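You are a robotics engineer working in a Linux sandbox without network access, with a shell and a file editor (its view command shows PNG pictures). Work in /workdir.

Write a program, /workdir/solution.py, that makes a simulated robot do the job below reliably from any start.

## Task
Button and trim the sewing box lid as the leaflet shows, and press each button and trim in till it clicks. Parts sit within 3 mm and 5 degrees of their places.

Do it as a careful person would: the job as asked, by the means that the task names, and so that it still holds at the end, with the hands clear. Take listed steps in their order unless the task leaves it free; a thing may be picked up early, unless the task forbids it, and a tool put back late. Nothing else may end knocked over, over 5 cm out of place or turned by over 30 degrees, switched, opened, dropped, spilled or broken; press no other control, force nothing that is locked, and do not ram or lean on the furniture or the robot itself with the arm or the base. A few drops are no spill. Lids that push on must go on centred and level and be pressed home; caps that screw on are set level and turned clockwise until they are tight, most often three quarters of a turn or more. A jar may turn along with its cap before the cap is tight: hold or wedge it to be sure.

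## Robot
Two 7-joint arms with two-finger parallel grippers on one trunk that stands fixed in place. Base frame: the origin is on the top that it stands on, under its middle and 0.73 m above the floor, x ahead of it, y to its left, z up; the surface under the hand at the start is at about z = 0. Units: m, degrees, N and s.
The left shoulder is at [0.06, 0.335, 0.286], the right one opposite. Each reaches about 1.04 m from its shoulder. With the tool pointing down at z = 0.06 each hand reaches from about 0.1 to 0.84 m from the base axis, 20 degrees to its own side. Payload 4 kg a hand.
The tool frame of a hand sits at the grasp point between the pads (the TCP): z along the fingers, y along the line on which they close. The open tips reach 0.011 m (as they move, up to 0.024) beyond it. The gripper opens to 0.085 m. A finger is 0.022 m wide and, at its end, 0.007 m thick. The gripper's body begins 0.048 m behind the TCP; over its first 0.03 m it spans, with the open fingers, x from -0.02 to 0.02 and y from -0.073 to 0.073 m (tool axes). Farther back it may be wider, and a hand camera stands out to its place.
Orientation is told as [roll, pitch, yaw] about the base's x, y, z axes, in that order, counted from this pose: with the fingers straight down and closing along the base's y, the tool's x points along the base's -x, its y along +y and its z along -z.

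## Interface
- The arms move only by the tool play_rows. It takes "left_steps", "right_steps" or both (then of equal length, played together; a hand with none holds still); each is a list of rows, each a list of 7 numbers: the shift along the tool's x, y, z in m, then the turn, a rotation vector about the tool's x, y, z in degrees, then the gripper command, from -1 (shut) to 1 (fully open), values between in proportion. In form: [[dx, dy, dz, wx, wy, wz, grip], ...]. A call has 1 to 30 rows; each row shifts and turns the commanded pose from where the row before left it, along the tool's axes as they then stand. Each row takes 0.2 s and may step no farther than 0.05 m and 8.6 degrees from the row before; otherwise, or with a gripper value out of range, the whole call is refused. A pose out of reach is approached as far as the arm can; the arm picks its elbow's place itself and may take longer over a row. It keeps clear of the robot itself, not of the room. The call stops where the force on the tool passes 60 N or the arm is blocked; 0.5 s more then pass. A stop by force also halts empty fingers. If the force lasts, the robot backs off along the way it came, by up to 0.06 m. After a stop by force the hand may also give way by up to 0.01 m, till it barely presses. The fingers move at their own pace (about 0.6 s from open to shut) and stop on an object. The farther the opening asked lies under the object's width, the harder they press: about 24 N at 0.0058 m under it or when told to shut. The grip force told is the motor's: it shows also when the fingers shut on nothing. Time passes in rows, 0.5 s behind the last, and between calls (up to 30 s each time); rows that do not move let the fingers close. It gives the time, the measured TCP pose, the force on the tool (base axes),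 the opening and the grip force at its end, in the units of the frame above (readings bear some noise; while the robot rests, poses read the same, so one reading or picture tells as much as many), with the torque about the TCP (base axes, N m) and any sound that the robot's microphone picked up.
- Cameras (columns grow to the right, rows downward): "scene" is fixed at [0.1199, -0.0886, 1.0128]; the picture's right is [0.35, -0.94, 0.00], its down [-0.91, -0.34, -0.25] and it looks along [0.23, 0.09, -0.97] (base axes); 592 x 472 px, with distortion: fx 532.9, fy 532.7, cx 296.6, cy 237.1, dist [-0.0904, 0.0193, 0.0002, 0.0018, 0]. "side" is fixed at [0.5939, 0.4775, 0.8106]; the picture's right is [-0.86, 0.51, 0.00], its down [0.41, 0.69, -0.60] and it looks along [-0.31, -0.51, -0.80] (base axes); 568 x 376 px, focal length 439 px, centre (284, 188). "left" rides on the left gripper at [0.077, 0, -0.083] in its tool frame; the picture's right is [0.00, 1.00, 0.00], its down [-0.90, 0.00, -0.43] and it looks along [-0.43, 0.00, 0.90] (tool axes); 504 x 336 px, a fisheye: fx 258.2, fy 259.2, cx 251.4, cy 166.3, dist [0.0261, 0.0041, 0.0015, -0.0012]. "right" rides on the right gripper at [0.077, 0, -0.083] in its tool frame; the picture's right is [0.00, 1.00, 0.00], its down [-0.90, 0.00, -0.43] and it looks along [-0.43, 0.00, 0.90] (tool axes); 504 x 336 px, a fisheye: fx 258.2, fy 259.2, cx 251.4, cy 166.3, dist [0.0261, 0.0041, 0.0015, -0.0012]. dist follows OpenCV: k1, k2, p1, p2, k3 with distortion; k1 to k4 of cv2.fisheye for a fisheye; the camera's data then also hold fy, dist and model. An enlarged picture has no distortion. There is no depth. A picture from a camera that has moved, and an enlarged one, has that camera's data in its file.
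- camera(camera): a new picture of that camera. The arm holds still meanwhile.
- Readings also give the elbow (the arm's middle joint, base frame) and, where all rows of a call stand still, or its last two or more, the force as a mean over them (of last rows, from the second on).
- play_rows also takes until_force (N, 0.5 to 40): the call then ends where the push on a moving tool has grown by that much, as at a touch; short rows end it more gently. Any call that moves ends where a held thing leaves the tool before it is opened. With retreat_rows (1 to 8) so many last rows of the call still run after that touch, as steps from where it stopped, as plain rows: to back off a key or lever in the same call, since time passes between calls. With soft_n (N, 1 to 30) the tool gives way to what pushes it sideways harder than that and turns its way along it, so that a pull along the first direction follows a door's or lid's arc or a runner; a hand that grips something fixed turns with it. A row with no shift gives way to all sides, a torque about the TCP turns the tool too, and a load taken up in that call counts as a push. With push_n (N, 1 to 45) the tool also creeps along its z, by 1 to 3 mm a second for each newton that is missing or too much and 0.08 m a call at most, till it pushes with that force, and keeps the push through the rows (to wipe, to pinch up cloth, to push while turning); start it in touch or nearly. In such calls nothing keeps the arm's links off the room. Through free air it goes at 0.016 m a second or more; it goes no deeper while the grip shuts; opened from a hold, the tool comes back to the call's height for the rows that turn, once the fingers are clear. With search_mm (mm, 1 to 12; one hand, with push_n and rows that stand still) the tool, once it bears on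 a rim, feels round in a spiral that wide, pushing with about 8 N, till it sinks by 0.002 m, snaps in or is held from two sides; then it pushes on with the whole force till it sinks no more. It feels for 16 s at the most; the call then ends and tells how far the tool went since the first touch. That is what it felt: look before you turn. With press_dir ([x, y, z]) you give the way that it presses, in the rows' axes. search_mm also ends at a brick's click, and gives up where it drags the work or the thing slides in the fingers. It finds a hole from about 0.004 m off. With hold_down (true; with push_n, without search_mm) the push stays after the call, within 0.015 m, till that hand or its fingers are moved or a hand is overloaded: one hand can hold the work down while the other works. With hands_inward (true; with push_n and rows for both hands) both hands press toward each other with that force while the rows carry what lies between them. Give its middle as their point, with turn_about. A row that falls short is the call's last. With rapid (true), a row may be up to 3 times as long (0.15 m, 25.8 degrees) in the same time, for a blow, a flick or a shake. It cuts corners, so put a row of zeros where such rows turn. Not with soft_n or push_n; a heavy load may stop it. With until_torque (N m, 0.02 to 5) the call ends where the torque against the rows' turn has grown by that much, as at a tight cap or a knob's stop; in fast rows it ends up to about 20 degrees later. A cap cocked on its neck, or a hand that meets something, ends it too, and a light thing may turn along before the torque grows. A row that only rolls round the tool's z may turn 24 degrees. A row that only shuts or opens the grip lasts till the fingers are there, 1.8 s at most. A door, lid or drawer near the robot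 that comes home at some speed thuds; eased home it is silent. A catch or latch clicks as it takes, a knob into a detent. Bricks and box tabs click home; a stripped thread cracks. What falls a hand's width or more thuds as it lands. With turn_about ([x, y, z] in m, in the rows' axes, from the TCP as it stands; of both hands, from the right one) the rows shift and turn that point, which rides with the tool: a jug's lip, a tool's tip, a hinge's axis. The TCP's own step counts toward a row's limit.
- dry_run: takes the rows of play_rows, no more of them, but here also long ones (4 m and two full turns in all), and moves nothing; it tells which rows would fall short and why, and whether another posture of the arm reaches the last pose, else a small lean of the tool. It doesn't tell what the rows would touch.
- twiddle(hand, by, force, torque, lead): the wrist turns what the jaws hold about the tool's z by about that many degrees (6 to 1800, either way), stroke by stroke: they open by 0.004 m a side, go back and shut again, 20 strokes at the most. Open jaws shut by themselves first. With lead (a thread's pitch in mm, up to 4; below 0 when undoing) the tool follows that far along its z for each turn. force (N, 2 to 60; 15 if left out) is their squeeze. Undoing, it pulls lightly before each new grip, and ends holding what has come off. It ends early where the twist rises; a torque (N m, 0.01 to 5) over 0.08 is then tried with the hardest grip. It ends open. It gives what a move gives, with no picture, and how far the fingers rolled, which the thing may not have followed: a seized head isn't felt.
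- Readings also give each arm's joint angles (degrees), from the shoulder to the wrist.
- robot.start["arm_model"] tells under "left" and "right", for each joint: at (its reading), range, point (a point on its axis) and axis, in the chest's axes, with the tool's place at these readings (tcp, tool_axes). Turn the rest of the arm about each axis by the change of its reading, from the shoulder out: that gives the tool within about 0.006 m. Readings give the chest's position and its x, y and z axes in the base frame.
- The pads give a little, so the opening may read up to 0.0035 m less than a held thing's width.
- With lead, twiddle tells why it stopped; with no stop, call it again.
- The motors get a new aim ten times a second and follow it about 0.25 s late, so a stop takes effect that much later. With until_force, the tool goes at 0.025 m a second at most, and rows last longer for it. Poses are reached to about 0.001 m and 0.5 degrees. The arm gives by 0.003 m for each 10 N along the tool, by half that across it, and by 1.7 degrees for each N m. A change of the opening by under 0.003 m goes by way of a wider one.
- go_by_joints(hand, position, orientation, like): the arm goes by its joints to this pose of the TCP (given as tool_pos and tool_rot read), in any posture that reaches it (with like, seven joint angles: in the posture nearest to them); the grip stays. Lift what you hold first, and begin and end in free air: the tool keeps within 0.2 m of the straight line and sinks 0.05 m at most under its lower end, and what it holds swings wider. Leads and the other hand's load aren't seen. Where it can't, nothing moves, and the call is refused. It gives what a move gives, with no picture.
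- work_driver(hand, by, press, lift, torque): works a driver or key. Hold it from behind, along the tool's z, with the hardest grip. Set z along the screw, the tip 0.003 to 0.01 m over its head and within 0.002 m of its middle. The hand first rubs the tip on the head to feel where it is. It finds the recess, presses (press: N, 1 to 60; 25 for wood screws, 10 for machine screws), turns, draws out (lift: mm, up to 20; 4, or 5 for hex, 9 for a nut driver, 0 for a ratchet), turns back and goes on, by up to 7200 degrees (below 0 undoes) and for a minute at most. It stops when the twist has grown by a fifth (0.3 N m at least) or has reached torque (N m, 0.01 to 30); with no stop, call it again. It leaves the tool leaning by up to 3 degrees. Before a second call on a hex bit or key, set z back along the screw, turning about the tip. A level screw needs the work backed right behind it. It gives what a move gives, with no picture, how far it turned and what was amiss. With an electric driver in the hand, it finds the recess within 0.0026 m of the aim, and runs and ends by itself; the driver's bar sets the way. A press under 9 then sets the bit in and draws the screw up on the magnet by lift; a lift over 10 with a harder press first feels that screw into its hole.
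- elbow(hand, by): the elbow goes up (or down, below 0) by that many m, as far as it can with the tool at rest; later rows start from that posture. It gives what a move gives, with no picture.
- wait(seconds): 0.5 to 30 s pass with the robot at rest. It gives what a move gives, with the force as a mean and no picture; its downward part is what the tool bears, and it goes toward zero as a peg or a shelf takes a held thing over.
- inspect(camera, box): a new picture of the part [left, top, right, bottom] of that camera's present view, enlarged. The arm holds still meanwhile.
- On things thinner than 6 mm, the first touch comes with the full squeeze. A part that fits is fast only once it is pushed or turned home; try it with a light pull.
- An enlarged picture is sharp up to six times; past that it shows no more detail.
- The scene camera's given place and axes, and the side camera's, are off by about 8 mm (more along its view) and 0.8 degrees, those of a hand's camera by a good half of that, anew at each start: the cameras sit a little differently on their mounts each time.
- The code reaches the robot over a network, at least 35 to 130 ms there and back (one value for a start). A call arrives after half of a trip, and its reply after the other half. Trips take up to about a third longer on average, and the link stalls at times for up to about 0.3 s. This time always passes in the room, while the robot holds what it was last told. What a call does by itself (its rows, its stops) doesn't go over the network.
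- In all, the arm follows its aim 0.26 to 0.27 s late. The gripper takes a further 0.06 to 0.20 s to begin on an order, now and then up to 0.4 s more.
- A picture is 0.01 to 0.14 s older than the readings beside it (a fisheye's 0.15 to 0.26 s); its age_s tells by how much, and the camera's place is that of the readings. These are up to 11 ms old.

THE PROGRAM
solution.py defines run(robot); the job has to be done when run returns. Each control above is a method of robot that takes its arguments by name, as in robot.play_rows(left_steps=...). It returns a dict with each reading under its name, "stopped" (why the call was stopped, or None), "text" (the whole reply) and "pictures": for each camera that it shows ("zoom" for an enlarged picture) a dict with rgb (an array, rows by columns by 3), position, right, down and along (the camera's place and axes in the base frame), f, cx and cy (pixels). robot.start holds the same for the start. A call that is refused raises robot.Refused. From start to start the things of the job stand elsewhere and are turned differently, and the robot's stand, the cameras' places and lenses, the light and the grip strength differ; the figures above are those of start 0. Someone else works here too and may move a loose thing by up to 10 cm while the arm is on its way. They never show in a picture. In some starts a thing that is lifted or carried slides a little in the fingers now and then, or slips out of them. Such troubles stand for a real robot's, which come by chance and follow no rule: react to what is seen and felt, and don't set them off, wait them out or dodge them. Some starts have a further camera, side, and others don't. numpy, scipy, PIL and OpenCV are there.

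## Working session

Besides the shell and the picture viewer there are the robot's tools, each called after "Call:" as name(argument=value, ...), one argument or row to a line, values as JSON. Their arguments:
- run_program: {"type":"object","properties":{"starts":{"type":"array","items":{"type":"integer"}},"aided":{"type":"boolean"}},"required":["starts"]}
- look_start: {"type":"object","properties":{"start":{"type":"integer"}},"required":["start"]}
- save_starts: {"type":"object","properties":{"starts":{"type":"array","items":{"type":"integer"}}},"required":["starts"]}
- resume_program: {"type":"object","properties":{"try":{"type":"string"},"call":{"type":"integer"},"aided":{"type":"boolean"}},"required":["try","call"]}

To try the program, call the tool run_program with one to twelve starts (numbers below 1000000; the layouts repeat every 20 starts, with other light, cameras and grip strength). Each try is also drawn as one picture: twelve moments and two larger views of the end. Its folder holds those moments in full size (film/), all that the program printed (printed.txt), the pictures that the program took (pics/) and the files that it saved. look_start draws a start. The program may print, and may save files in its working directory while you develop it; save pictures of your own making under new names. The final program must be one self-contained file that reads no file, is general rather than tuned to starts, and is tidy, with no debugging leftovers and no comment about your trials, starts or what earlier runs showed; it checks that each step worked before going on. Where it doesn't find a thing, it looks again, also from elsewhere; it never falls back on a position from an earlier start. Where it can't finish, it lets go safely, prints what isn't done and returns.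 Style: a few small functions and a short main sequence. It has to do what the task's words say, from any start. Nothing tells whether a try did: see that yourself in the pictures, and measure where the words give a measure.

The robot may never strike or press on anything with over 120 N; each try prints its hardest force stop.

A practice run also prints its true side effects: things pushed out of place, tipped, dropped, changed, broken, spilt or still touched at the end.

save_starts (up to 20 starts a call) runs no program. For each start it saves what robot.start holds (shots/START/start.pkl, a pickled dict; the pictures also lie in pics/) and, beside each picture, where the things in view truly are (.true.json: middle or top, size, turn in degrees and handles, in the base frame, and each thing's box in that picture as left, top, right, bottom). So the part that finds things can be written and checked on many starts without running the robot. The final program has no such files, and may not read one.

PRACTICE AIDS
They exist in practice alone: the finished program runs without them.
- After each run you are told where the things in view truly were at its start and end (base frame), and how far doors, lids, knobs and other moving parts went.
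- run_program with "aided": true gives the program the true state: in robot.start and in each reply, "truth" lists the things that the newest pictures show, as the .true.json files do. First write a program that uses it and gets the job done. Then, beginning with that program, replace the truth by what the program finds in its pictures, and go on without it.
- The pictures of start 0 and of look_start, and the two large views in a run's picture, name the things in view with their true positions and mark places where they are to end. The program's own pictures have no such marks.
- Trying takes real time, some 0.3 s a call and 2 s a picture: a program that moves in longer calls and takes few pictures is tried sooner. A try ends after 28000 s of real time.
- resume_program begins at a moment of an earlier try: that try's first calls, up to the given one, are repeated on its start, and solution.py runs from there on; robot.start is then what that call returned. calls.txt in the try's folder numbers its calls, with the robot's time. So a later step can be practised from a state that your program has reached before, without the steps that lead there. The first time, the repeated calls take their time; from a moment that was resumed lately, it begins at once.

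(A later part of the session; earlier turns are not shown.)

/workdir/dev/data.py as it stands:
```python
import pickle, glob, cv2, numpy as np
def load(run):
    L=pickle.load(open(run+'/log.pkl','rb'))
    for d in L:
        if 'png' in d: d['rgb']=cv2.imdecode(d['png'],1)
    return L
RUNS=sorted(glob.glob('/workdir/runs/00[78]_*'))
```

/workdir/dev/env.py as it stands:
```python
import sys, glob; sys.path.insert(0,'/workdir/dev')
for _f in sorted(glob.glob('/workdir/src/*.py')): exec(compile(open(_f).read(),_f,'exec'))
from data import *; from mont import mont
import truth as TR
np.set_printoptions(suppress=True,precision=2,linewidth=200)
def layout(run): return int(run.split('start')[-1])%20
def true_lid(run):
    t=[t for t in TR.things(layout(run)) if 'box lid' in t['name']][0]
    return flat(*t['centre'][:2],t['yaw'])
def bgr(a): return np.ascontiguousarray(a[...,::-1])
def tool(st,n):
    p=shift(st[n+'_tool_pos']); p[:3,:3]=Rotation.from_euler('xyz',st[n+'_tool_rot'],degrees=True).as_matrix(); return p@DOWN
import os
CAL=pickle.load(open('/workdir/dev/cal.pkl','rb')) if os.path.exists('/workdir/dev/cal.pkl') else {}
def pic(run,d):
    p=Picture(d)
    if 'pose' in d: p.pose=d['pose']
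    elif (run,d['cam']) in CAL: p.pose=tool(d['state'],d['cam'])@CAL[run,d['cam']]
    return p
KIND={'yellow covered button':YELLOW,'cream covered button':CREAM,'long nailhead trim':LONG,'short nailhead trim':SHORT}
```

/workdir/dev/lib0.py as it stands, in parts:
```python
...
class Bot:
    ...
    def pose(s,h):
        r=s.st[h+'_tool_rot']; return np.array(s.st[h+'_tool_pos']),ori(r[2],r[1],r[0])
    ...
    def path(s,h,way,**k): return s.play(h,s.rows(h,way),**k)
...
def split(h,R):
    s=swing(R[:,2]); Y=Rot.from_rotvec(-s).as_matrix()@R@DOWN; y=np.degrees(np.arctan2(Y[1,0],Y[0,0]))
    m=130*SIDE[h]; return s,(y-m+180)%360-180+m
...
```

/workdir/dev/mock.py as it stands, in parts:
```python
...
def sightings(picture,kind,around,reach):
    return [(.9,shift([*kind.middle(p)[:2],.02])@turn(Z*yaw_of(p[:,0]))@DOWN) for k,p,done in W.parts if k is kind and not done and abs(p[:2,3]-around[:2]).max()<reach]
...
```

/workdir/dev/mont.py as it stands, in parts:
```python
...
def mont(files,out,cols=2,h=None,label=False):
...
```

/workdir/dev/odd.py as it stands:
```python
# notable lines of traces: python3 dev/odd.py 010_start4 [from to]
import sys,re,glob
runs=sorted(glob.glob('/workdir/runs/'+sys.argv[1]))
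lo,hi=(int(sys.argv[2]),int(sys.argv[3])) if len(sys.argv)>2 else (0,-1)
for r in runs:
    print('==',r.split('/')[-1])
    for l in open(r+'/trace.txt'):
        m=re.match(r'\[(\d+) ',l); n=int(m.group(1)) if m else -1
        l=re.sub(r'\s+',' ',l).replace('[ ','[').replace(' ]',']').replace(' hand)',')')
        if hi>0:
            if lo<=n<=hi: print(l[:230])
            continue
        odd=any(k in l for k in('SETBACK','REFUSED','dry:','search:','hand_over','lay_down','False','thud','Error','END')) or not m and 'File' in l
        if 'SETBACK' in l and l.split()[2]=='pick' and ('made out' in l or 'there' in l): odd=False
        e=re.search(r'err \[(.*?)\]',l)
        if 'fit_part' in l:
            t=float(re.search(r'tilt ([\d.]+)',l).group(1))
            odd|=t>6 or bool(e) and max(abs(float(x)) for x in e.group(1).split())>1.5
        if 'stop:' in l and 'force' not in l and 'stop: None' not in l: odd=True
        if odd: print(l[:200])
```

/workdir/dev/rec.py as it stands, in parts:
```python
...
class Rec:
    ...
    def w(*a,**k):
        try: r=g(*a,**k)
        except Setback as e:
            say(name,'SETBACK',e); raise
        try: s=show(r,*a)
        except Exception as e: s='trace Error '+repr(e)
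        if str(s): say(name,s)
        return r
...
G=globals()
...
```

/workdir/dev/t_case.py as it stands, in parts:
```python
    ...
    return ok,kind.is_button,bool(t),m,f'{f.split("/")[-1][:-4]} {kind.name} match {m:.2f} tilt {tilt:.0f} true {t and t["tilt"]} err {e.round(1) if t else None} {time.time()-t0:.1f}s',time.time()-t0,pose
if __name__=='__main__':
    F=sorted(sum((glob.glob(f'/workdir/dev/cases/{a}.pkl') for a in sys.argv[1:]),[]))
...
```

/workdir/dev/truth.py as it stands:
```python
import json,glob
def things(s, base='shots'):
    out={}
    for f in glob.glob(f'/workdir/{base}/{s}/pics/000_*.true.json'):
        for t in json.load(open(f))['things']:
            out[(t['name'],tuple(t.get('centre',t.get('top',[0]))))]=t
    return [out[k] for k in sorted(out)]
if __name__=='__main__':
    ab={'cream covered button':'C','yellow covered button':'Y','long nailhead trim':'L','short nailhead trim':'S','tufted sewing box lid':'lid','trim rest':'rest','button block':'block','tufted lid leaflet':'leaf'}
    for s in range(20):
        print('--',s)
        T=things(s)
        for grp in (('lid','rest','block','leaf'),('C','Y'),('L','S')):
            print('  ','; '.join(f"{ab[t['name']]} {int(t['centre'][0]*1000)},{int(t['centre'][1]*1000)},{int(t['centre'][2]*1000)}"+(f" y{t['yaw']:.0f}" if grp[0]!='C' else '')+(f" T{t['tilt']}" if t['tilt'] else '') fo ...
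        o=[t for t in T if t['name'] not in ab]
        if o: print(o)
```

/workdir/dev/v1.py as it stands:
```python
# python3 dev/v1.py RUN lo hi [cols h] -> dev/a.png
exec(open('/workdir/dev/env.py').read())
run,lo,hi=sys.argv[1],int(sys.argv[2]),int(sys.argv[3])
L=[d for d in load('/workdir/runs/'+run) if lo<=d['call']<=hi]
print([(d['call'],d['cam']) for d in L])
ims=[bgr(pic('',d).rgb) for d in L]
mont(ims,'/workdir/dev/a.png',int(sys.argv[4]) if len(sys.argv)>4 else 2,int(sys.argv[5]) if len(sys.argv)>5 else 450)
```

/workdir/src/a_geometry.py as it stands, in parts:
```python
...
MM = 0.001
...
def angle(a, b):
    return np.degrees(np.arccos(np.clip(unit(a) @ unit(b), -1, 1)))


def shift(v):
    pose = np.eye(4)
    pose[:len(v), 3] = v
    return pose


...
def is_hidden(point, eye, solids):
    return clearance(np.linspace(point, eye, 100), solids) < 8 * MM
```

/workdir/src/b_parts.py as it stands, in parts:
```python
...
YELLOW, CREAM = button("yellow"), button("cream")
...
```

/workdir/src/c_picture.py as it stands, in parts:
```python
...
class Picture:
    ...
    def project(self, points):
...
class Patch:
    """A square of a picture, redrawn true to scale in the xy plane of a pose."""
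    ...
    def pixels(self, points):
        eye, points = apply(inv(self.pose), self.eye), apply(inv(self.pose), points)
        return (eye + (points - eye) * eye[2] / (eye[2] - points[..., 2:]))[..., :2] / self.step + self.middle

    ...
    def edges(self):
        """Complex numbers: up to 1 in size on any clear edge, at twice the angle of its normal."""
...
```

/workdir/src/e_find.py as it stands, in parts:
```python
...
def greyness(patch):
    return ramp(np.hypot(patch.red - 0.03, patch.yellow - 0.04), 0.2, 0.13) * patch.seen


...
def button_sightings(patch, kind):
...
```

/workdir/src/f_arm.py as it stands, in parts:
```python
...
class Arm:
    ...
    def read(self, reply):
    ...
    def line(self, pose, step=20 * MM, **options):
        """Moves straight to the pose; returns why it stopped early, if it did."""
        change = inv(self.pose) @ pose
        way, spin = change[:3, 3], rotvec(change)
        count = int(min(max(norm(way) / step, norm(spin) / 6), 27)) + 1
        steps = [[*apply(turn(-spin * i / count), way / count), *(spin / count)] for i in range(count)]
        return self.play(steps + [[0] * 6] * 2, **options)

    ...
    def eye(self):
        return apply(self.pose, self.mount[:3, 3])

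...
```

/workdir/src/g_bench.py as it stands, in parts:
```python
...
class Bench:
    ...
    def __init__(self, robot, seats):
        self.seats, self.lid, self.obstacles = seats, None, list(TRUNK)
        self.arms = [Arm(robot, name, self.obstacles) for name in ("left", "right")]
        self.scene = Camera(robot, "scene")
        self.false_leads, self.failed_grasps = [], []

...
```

View /workdir/dev/a.png

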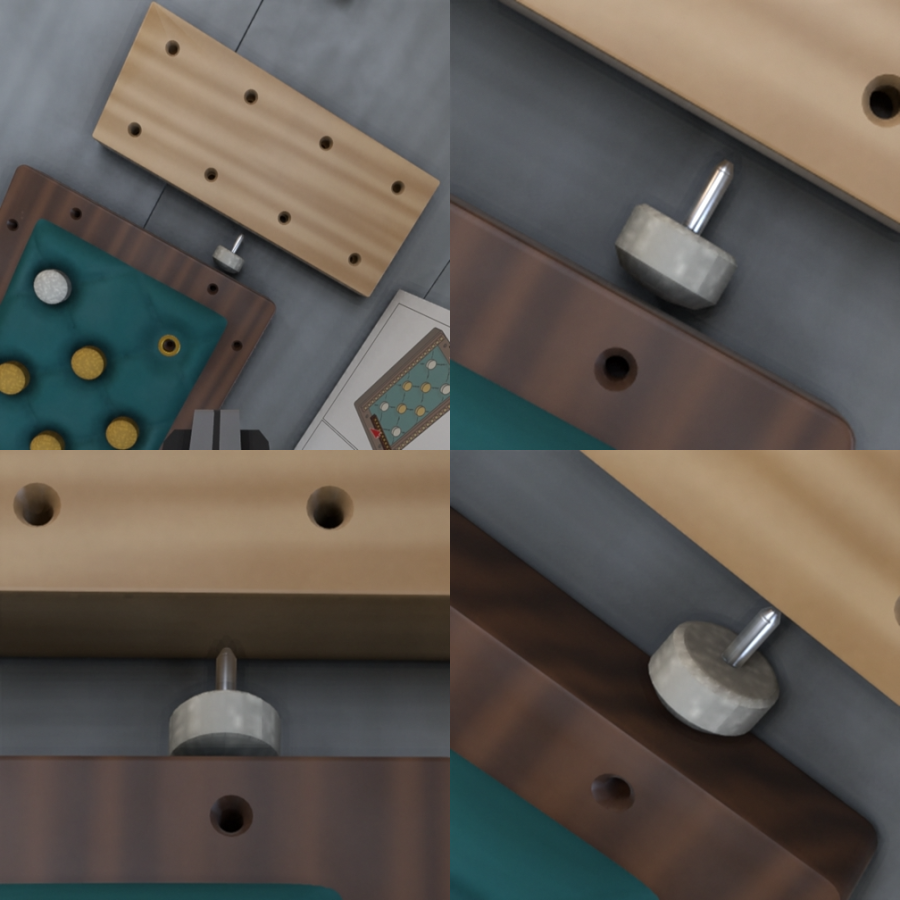

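```bash
cd /workdir && python3 dev/odd.py 014_start45 179 236; python3 dev/odd.py 014_start43 170 214;  python3 dev/odd.py 014_start50 130 165; python3 dev/odd.py 014_start55 310 410; python3 dev/v1.py 014_start45 168 203 4 330
```

```text
== 014_start45
[179 306s] fit_part yellow button n3 match 0.48 [433.3 -22.7 11.6] tilt 97.4 err [0.3 -0.7 0.6] true tilt 96 
[184 314s] follow match 0.45 moved(tool) [0.5 -0.2 0.4] by 7.0 [433.1 -22.1 11.3] tilt 90.5 err [0.1 -0.1 0.3] true tilt 96 
[185 320s] right stop: in row 26 (right): force as w | heard None [430.9 -35.2 38.5] F [-0.3, 2.4, -0.2] w 0.0304 
[185 320s] pick SETBACK the fingers met something on their way to the yellow button 
[197 335s] fit_part yellow button n3 match 0.48 [433.2 -22.4 11.7] tilt 96.9 err [0.2 -0.4 0.7] true tilt 96 
[202 346s] follow match 0.20 moved(tool) [-4.1 -0.3 6.6] by 5.3 [434.2 -16.7 6.6] tilt 102.3 err [1.2 5.3 -4.4] true tilt 96 
[203 352s] right stop: in row 28 (right): force as w | heard None [432.4 -34.8 33.5] F [0.1, 0.4, -0.5] w 0.0304 
[203 352s] pick SETBACK the fingers met something on their way to the yellow button 
[215 367s] fit_part yellow button n3 match 0.48 [433.4 -22.2 11.6] tilt 96.4 err [0.4 -0.2 0.6] true tilt 96 
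[220 375s] follow match 0.57 moved(tool) [-1.1 -0.2 2.6] by 0.5 [433.7 -21.3 8.9] tilt 96.0 err [0.7 0.7 -2.1] true tilt 96 
[224 387s] pick right w 20.8 lean in hand 100 at [-5.3 -0. 19.5] [432.8 -27.3 105.8] lean 4 yaw 82 
[228 390s] REFUSED go_by_joints it found no way there; nothing moved [112.3 130. 95.] [-0. 42. 180.] right 
[236 408s] lay_down [179.2 104.3 9.4] 
== 014_start43
[170 322s] fit_part yellow button n3 match -0.04 [392.2 -171.1 15.5] tilt 17.9 err [46.2 -32.1 -12.5] true tilt 0 
[170 322s] examine SETBACK what lies there is no loose yellow button 
[173 329s] measure_lid [348.2 -173.5] 93.89 
[177 332s] survey yellow button [[205, -122], [445, 180]] 
[188 349s] fit_part yellow button n3 match 0.51 [204.5 -122.2 13.4] tilt 1.6 err [0.5 -0.2 -0.6] true tilt 0 
[193 357s] follow match 0.50 moved(tool) [-0.1 -0.5 -2.5] by 17.8 [204.5 -121.7 15.9] tilt 17.8 err [0.5 0.3 1.9] true tilt 0 
[197 366s] pick SETBACK the fingers did not get the yellow button 
[214 393s] fit_part yellow button n3 match 0.55 [195.2 -52.8 13.8] tilt 178.4 err [0.2 0.2 -0.2] true tilt 180 
== 014_start50
[136 238s] fit_part yellow button n3 match 0.51 [160.8 62.7 13.2] tilt 2.3 err [-0.2 -0.3 -0.8] true tilt 0 
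[141 246s] follow match 0.52 moved(tool) [0.2 0.1 -2.6] by 17.6 [161.1 62.8 15.8] tilt 17.6 err [0.1 -0.2 1.8] true tilt 0 
[146 256s] pick SETBACK the fingers did not get the yellow button 
[163 282s] fit_part yellow button n3 match 0.49 [226.1 31.2 13.2] tilt 2.8 err [0.1 0.2 -0.8] true tilt 0 
== 014_start55
[311 560s] left stop: in row 21 (left): force as wa | heard snap [399.3 -145.1 65.] F [-0.3, 0.4, 1.5] w 0.0 
[313 563s] press_home DONE cream button snap 
[317 573s] measure_lid [356.8 -74.7] 89.93 
[321 576s] survey cream button [[179, -628], [150, -681], [536, 355], [126, -27], [255, -681], [212, -681], [536, 398], [242, -644]] 
[325 585s] examine SETBACK there is no cream button at that place 
[328 590s] measure_lid [356.3 -75.] 89.99 
[375 662s] survey cream button [[538, 351], [189, 274], [396, -522], [395, 110], [247, 139], [271, 151], [203, 297], [149, -681], [126, -27], [206, 351], [538, 508], [375, -505], [189, 140], [538, 392], [395, 151], [169, -681]] 
[386 676s] fit_part cream button n3 match -0.03 [539.5 339.3 10.3] tilt 90.5 err [225.5 344.3 -17.7] true tilt 0 
[386 676s] examine SETBACK what lies there is no loose cream button 
[390 686s] measure_lid [356.5 -74.8] 90.00 
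[394 690s] survey cream button [[149, -681], [126, -27], [173, -681], [180, -628], [255, -681], [211, -681], [536, 397]] 
[397 696s] examine SETBACK there is no cream button at that place 
[408 712s] fit_part cream button n3 match 0.40 [126.5 -27.7 13.8] tilt 1.4 err [-0.5 0.3 -0.2] true tilt 0 
[(168, 'scene'), (171, 'right'), (173, 'right'), (176, 'right'), (179, 'right'), (184, 'right'), (189, 'right'), (191, 'right'), (194, 'right'), (197, 'right'), (202, 'right')]
```

View /workdir/dev/a.png

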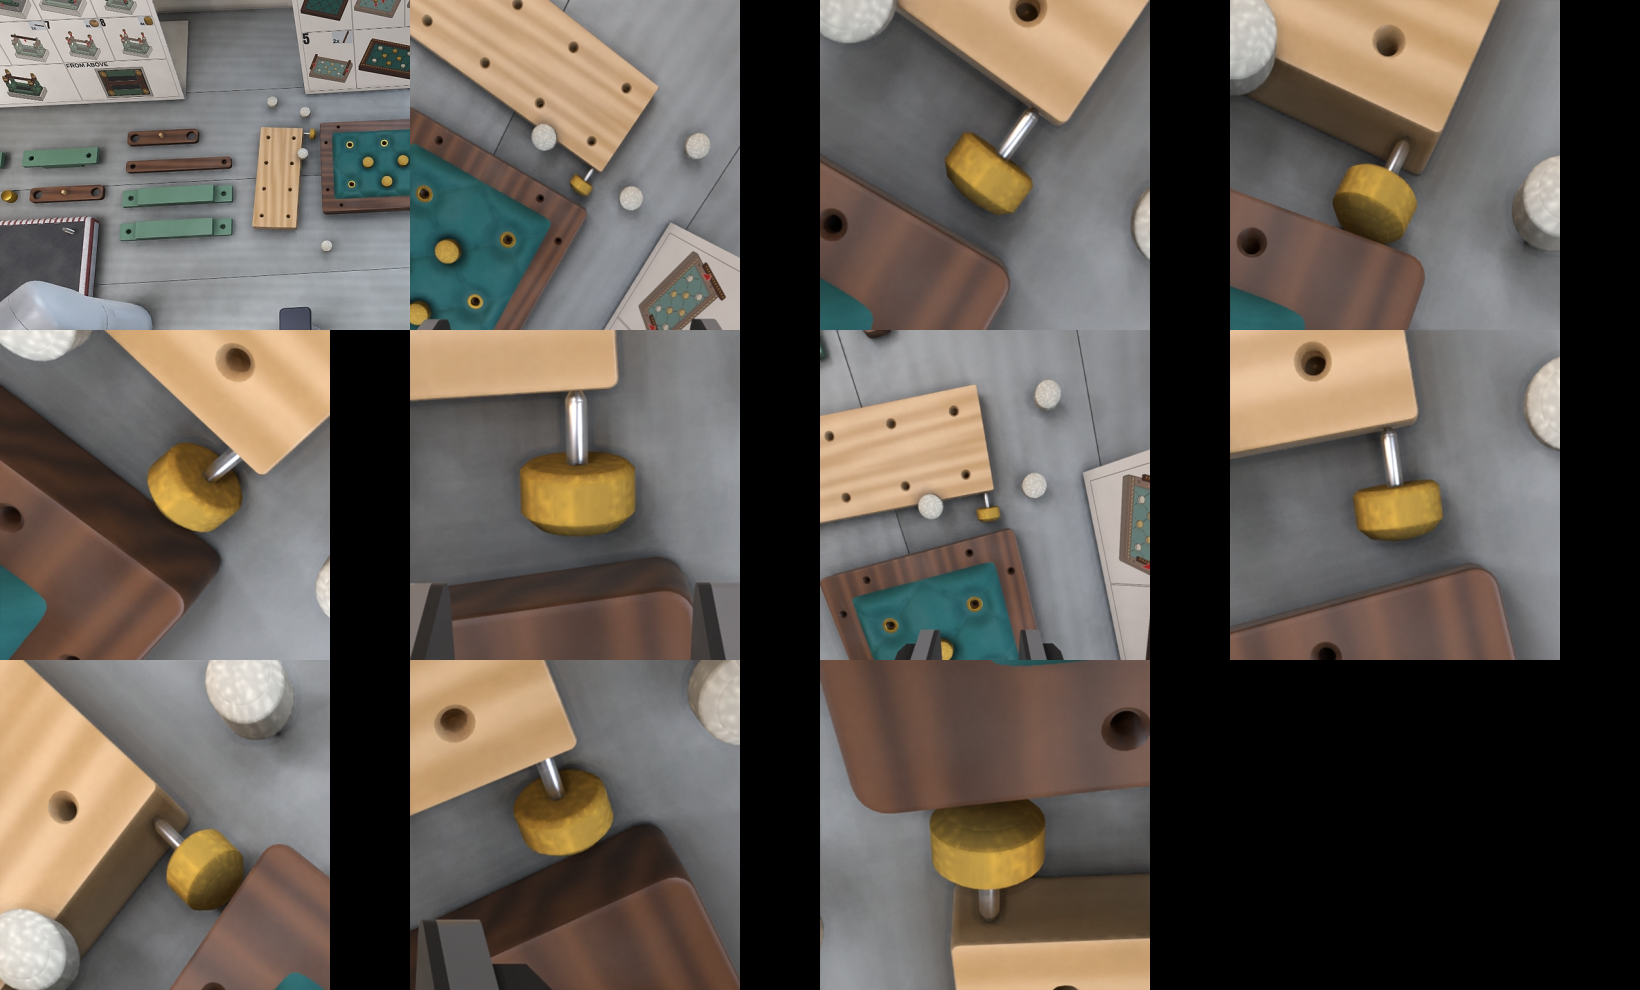

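```bash
cd /workdir && cat > dev/v2.py <<'E'
exec(open('/workdir/dev/env.py').read())
L=[d for d in load('/workdir/runs/014_start55') if 317<d['call']<=375]
ims=[]
for d in L:
    if 'survey' not in d['stack'] or 'measure_lid' in d['stack']: continue
    p=pic('',d); ray=p.pose[:3,:3]@np.r_[(np.array(p.rgb.shape[1::-1])/2-p.centre)/p.focal,1]; c=p.eye+ray*(.02-p.eye[2])/ray[2]
    S=[s for s in sightings(p,CREAM,c,0.4 if d['cam']=='scene' else .16) if not is_hidden(s[1][:3,3],p.eye,d['obstacles'])]
    im=bgr(p.rgb).copy()
    for s,q in S:
        u=p.project(q[:3,3]).astype(int); cv2.circle(im,tuple(int(v) for v in u),14,(0,0,255),1); cv2.putText(im,f'{s:.2f}',(int(u[0])+12,int(u[1])),0,.5,(0,0,255),1)
    print(d['call'],d['cam'],c*1000,[(round(float(s),2),(q[:2,3]*1000).astype(int).tolist()) for s,q in S[:7]])
    ims.append(im)
mont(ims[:3],'/workdir/dev/a.png',3,560)
E
python3 dev/v2.py
```

```text
319 scene [ 359.01 -104.14   20.  ] [(0.74, [310, -145]), (0.69, [309, -3]), (0.68, [396, -145]), (0.49, [128, -28])]
320 scene [ 358.52 -372.5    20.  ] [(0.71, [310, -145]), (0.7, [309, -3]), (0.69, [395, -144]), (0.55, [179, -628]), (0.46, [271, -758]), (0.42, [214, -666]), (0.41, [180, -692])]
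321 scene [360.11 160.96  20.  ] [(0.77, [310, -145]), (0.73, [309, -3]), (0.7, [396, -145]), (0.62, [533, 512]), (0.52, [261, 518]), (0.49, [536, 354]), (0.49, [706, 153])]
330 scene [ 359.01 -104.14   20.  ] [(0.74, [310, -145]), (0.69, [309, -3]), (0.69, [396, -145]), (0.5, [127, -28])]
331 scene [ 358.52 -372.5    20.  ] [(0.71, [310, -145]), (0.7, [309, -3]), (0.69, [395, -144]), (0.55, [179, -628]), (0.46, [272, -758]), (0.42, [179, -691]), (0.41, [276, -732])]
332 scene [360.11 160.96  20.  ] [(0.77, [310, -145]), (0.73, [309, -3]), (0.7, [396, -145]), (0.62, [533, 512]), (0.51, [260, 518]), (0.49, [706, 153]), (0.48, [537, 355])]
335 left [531.69 409.21  20.  ] [(0.51, [360, 295]), (0.48, [537, 508]), (0.47, [538, 350]), (0.46, [538, 392]), (0.38, [536, 564]), (0.35, [369, 238]), (0.32, [536, 537])]
339 right [147.15 200.74  20.  ] [(0.43, [240, 67]), (0.39, [275, 265]), (0.31, [-23, 73])]
343 left [351.69 192.49  20.  ] [(0.54, [202, 297]), (0.46, [180, 311]), (0.39, [211, 323]), (0.38, [208, 342]), (0.38, [247, 66]), (0.38, [180, 279]), (0.38, [191, 363])]
346 left [535.4  200.26  20.  ] [(0.74, [364, 258]), (0.5, [538, 350]), (0.37, [364, 81])]
349 left [160.63 -14.    20.  ] [(0.69, [321, -151]), (0.63, [320, -5]), (0.43, [240, 58])]
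352 left [349.78 -10.88  20.  ] [(0.79, [313, -150]), (0.78, [401, -151]), (0.72, [313, -5]), (0.57, [246, 139]), (0.45, [233, 160]), (0.32, [178, 152]), (0.32, [213, 130])]
355 left [530.12  -8.4   20.  ] [(0.74, [395, -151]), (0.59, [394, 110]), (0.45, [397, 148]), (0.44, [359, 147]), (0.42, [376, 128]), (0.4, [415, 130]), (0.33, [380, 162])]
358 left [ 158.99 -214.12   20.  ] [(0.58, [323, -143]), (0.46, [208, -59]), (0.34, [-3, -282]), (0.32, [-7, -67])]
362 right [ 338.49 -187.75   20.  ] [(0.74, [313, -142]), (0.74, [401, -142])]
365 right [ 520.95 -186.26   20.  ] [(0.76, [393, -143]), (0.71, [449, -357])]
369 right [ 527.54 -390.6    20.  ] [(0.59, [395, -522]), (0.51, [375, -505]), (0.45, [377, -537]), (0.45, [356, -518])]
372 right [ 353.36 -599.23   20.  ] []
375 right [ 531.29 -598.7    20.  ] []
```

View /workdir/dev/a.png

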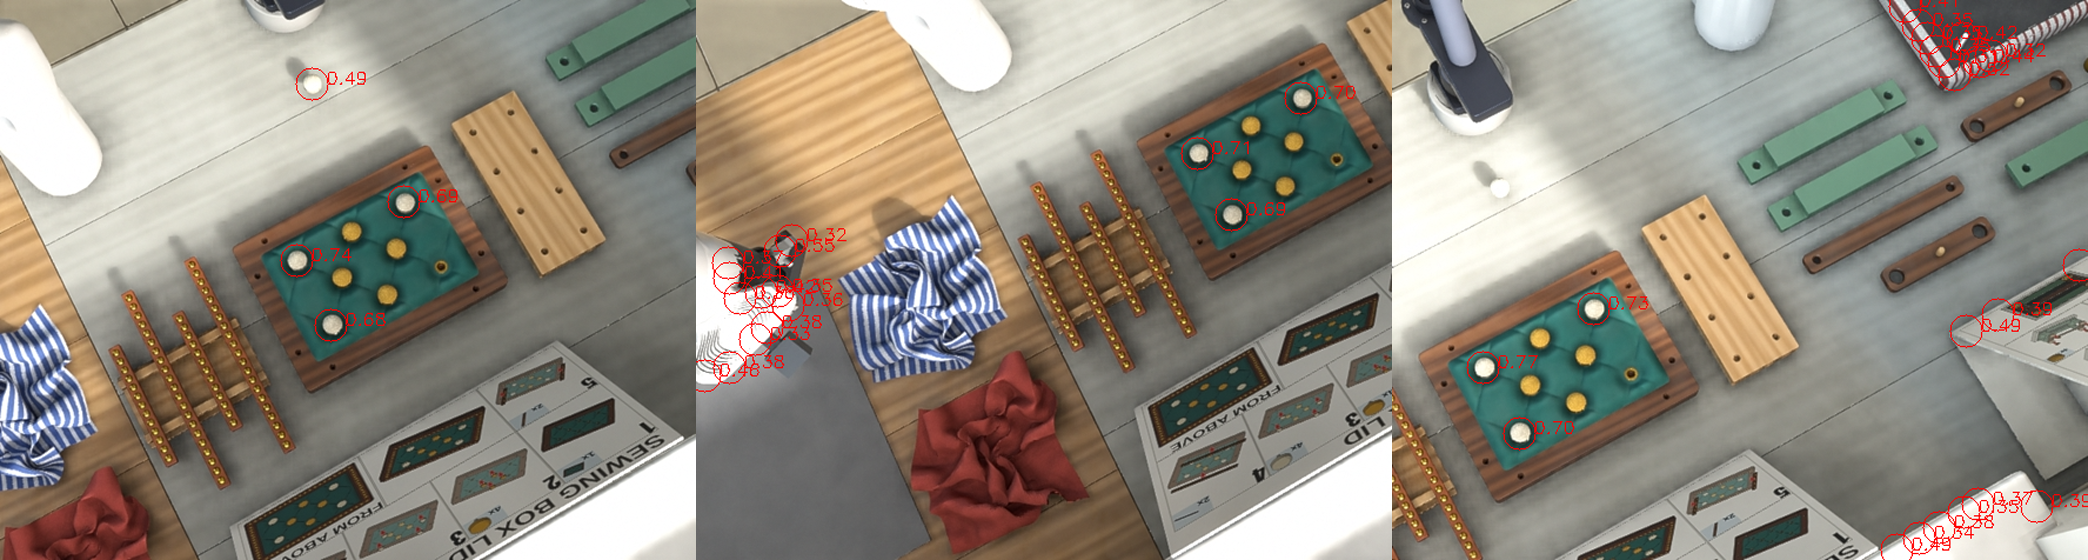

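```bash
cd /workdir && cat > dev/v2.py <<'E'
exec(open('/workdir/dev/env.py').read())
L=[d for d in load('/workdir/runs/014_start55') if d['call'] in (349,358,339) or 397<d['call']<=408]
ims=[]
for d in L:
    p=pic('',d); ray=p.pose[:3,:3]@np.r_[(np.array(p.rgb.shape[1::-1])/2-p.centre)/p.focal,1]; c=p.eye+ray*(.02-p.eye[2])/ray[2]
    S=[s for s in sightings(p,CREAM,c,0.4 if d['cam']=='scene' else .16) if not is_hidden(s[1][:3,3],p.eye,d['obstacles'])]
    im=bgr(p.rgb).copy()
    for s,q in S:
        u=p.project(q[:3,3]).astype(int); cv2.circle(im,tuple(int(v) for v in u),24,(0,0,255),1); cv2.putText(im,f'{s:.2f}',(int(u[0])+22,int(u[1])),0,.5,(0,0,255),1)
    print(d['call'],d['cam'],c*1000,p.eye*1000,[(round(float(s),2),(q[:2,3]*1000).astype(int).tolist()) for s,q in S[:7]])
    ims.append(im)
mont(ims,'/workdir/dev/a.png',4,400)
E
python3 dev/v2.py
```

```text
339 right [147.15 200.74  20.  ] [159.89 200.06 439.44] [(0.43, [240, 67]), (0.39, [275, 265]), (0.31, [-23, 73])]
349 left [160.63 -14.    20.  ] [159.79  -0.13 439.9 ] [(0.69, [321, -151]), (0.63, [320, -5]), (0.43, [240, 58])]
358 left [ 158.99 -214.12   20.  ] [ 159.67 -199.81  439.7 ] [(0.58, [323, -143]), (0.46, [208, -59]), (0.34, [-3, -282]), (0.32, [-7, -67])]
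400 right [111.3  -17.72  20.  ] [126.86 -27.83 325.73] [(0.64, [127, -27]), (0.42, [238, 55]), (0.34, [207, -110])]
402 right [125.54 -26.93  20.  ] [126.86 -27.83 325.63] [(0.7, [127, -27])]
405 right [122.56 -23.07  20.  ] [ 101.3  -154.73  229.87] [(0.64, [128, -25]), (0.31, [92, -62])]
408 right [119.3  -32.17  20.  ] [154.99 101.45 229.48] [(0.76, [128, -28])]
```

View /workdir/dev/a.png

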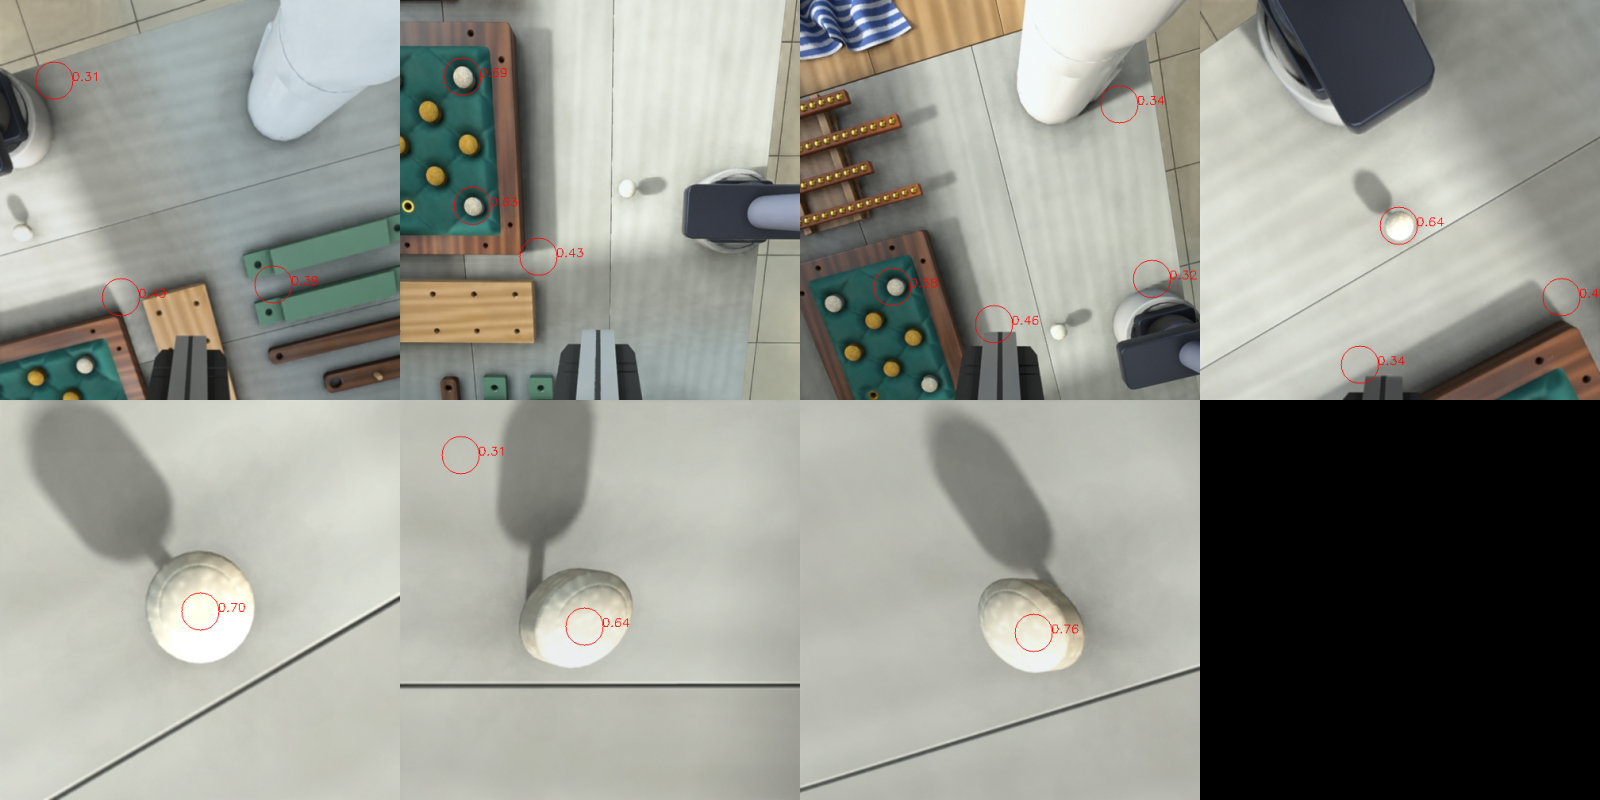

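```bash
cd /workdir && cat dev/data.py; du -sh runs; df -h /workdir | tail -1; cat > dev/wide.py <<'E'
# collects wide pictures with true loose buttons -> dev/wide.pkl
exec(open('/workdir/dev/env.py').read())
out=[]
for run in sorted(glob.glob('/workdir/runs/0*')):
    if not os.path.exists(run+'/log.pkl') or run.split('/')[-1][:3]<'007': continue
    L=pickle.load(open(run+'/log.pkl','rb')); seen=set()
    for d in L:
        if 'png' not in d or not d.get('truth') or d.get('model'): continue
        p=pic(run,dict(d,rgb=cv2.imdecode(d['png'],1)))
        ray=p.pose[:3,:3]@np.r_[(np.array(p.rgb.shape[1::-1])/2-p.centre)/p.focal,1]; c=p.eye+ray*(.02-p.eye[2])/ray[2]
        width=p.rgb.shape[0]/p.focal[0]*norm(c-p.eye)
        if width<0.2 or angle(ray,-Z)>30: continue
        T=[t for t in d['truth'] if t['name']=='cream covered button']
        key=(d['cam'],tuple((c[:2]/.05).round()),tuple(sorted(tuple((np.array(t['centre'])/.01).round()) for t in T)))
        if key in seen: continue
        seen.add(key)
        e={k:v for k,v in d.items() if k not in('state','truth')}; e.update(pose=p.pose,run=run.split('/')[-1],c=c,T=T,width=width)
        out.append(e)
pickle.dump(out,open('/workdir/dev/wide.pkl','wb')); print(len(out),sum(len(e['T']) for e in out))
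print(out[-1]['T'][:1], [e for e in out if e['T']][0]['T'][0])
E
OMP_NUM_THREADS=1 python3 dev/wide.py
```

```text
import pickle, glob, cv2, numpy as np
def load(run):
    L=pickle.load(open(run+'/log.pkl','rb'))
    for d in L:
        if 'png' in d: d['rgb']=cv2.imdecode(d['png'],1)
    return L
RUNS=sorted(glob.glob('/workdir/runs/00[78]_*'))
2.6G	runs
/dev/vda        252G  4.2G   77G   6% /
977 3908
[{'name': 'cream covered button', 'centre': [0.314, -0.105, 0.028], 'size': [0.022, 0.022, 0.027], 'yaw': 145.0, 'tilt': 0, 'foot_top_z': [0.014, 0.041]}] {'name': 'cream covered button', 'centre': [0.176, 0.203, 0.014], 'size': [0.022, 0.022, 0.027], 'yaw': -100.0, 'tilt': 0, 'foot_top_z': [0.0, 0.027]}
```

```bash
cd /workdir && cat > dev/t_wide.py <<'E'
exec(open('/workdir/dev/env.py').read())
import multiprocessing as mp
cv2.setNumThreads(1)
W=pickle.load(open('/workdir/dev/wide.pkl','rb'))
def circles(patch,radius):
    t=np.arange(-int(1.3*radius/patch.step),int(1.3*radius/patch.step)+1); o=t+1j*t[:,None]
    ring=np.exp(-(abs(o)-radius/patch.step)**2/1.5); k=ring/ring.sum()*np.exp(2j*np.angle(o))
    e=patch.edges()
    return cv2.filter2D(np.float32(e.real),-1,np.float32(k.real))+cv2.filter2D(np.float32(e.imag),-1,np.float32(k.imag))
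def one(i):
    d=W[i]; p=pic('',dict(d,rgb=cv2.imdecode(d['png'],1)))
    lid=true_lid(d['run'])
    patch=Patch(p,shift([*d['c'][:2],.02]),min(d['width']/2,.33),MM)
    col=button_sightings(patch,CREAM)[0]; cir=circles(patch,10.7*MM)
    disc=np.float32(patch.disc(8*MM)); grey=cv2.filter2D(greyness(patch),-1,disc/disc.sum())
    F=np.dstack([ndimage.maximum_filter(col,5),cir,grey])
    tr=[];mask=np.ones(col.shape,bool)
    for t in d['T']:
        c=np.array(t['centre'])+Z*.006*np.cos(np.radians(t['tilt'])); q=patch.pixels(c)
        dist=norm(np.dstack(np.meshgrid(*[np.arange(len(col))]*2))-q,axis=2)
        tol=(10 if d.get('lid') is not None or d['cam']!='scene' else 35)
        mask&=dist>tol+15
        if (dist<25).sum()<1900 or not patch.seen[dist<25].all() or t['centre'][2]>.025: continue
        sc=np.where(dist<tol,F[...,0]+F[...,1]*F[...,2],-9); b=np.unravel_index(sc.argmax(),sc.shape)
        u=p.project(c).astype(int); r=int(.03/norm(c-p.eye)*p.focal[0]); crop=cv2.resize(cv2.getRectSubPix(bgr(p.rgb),(2*r,2*r),(float(u[0]),float(u[1]))),(96,96))
        tr.append((i,t['tilt'],*F[b],crop))
    P=patch.points
    mask&=(P[...,0]>.03)&(P[...,0]<.6)&(abs(P[...,1]+.05)<.5)
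    sc=np.where(mask,F[...,0]+F[...,1]*F[...,2],-9); fa=[]
    for b in zip(*np.where((sc==ndimage.maximum_filter(sc,25))&(sc>.35))):
        if d.get('obstacles') and len(d['obstacles'])>5 and not is_hidden(P[b],p.eye,d['obstacles']):
            u=p.project(P[b]); r=int(.03/norm(P[b]-p.eye)*p.focal[0]); crop=cv2.resize(cv2.getRectSubPix(bgr(p.rgb),(2*r,2*r),(float(u[0]),float(u[1]))),(96,96))
            fa.append((i,norm((P[b]-lid[:3,3])[:2]),*F[b],crop))
    return tr,fa
if __name__=='__main__':
    R=mp.Pool(2).map(one,range(len(W)),8)
    pickle.dump((sum((r[0] for r in R),[]),sum((r[1] for r in R),[])),open('/workdir/dev/wide_f.pkl','wb'))
E
time OMP_NUM_THREADS=1 python3 dev/t_wide.py
cat > dev/v3.py <<'E'
exec(open('/workdir/dev/env.py').read())
T,F=pickle.load(open('/workdir/dev/wide_f.pkl','rb'))
t=np.array([x[:5] for x in T]); f=np.array([x[:5] for x in F]); print(len(t),len(f))
im=np.full((700,700,3),255,np.uint8)
for a,c in ((f,(0,0,255)),(t,(0,150,0))):
    for r in a: cv2.circle(im,(int(r[2]*700),699-int(r[3]*r[4]*900+100)),2,c if a is f or not 30<r[1]<150 else (255,0,0),-1)
for k in range(10): cv2.line(im,(k*70,0),(k*70,699),(200,200,200)); cv2.line(im,(0,599-k*90),(699,599-k*90),(200,200,200))
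cv2.imwrite('/workdir/dev/a.png',im)
E
python3 dev/v3.py
```

```text
918 7299
real	1m15.360s
user	2m24.329s
sys	0m2.823s
```

View /workdir/dev/a.png

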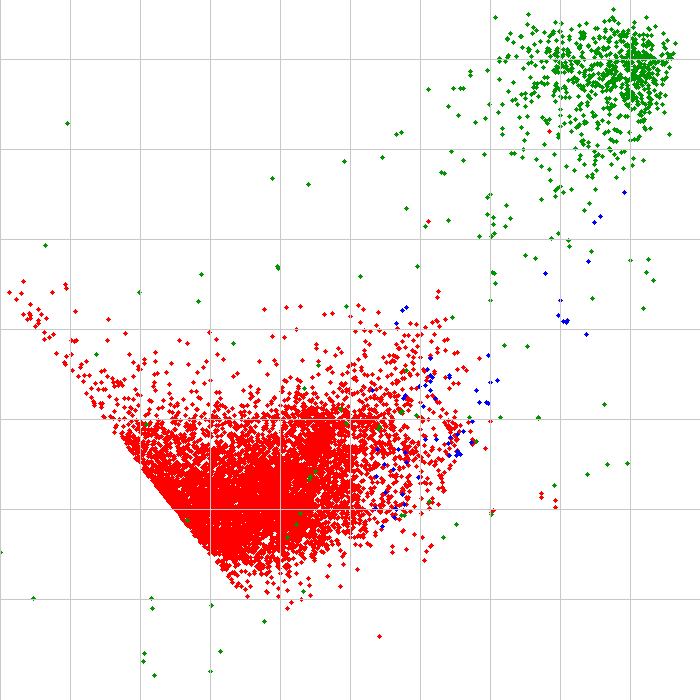

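```bash
cd /workdir && cat > dev/v3.py <<'E'
exec(open('/workdir/dev/env.py').read())
W=pickle.load(open('/workdir/dev/wide.pkl','rb'))
T,F=pickle.load(open('/workdir/dev/wide_f.pkl','rb'))
sc=lambda r:max(r[2],1.5*r[3]*r[4])
def lab(r):
    im=r[5].copy(); cv2.putText(im,f'{sc(r):.2f} {W[r[0]]["cam"][0]}',(0,10),0,.4,(0,0,255),1); cv2.putText(im,f'{W[r[0]]["run"].split("start")[1]} {r[1]:.2f}',(0,93),0,.4,(255,0,0),1); return im
T.sort(key=sc); F.sort(key=lambda r:-sc(r))
seen={};G=[]
for r in F:
    k=(W[r[0]]['run'],round(r[1],2))
    if k not in seen: seen[k]=1; G.append(r)
mont([lab(r) for r in T[:64]+G[:64]],'/workdir/dev/a.png',16)
print(np.percentile([norm(np.array(t['centre'][:2])-true_lid(w['run'])[:2,3]) for w in W for t in w['T']],[50,90,99,100]))
E
python3 dev/v3.py
```

```text
[0.17 0.3  0.37 0.62]
```

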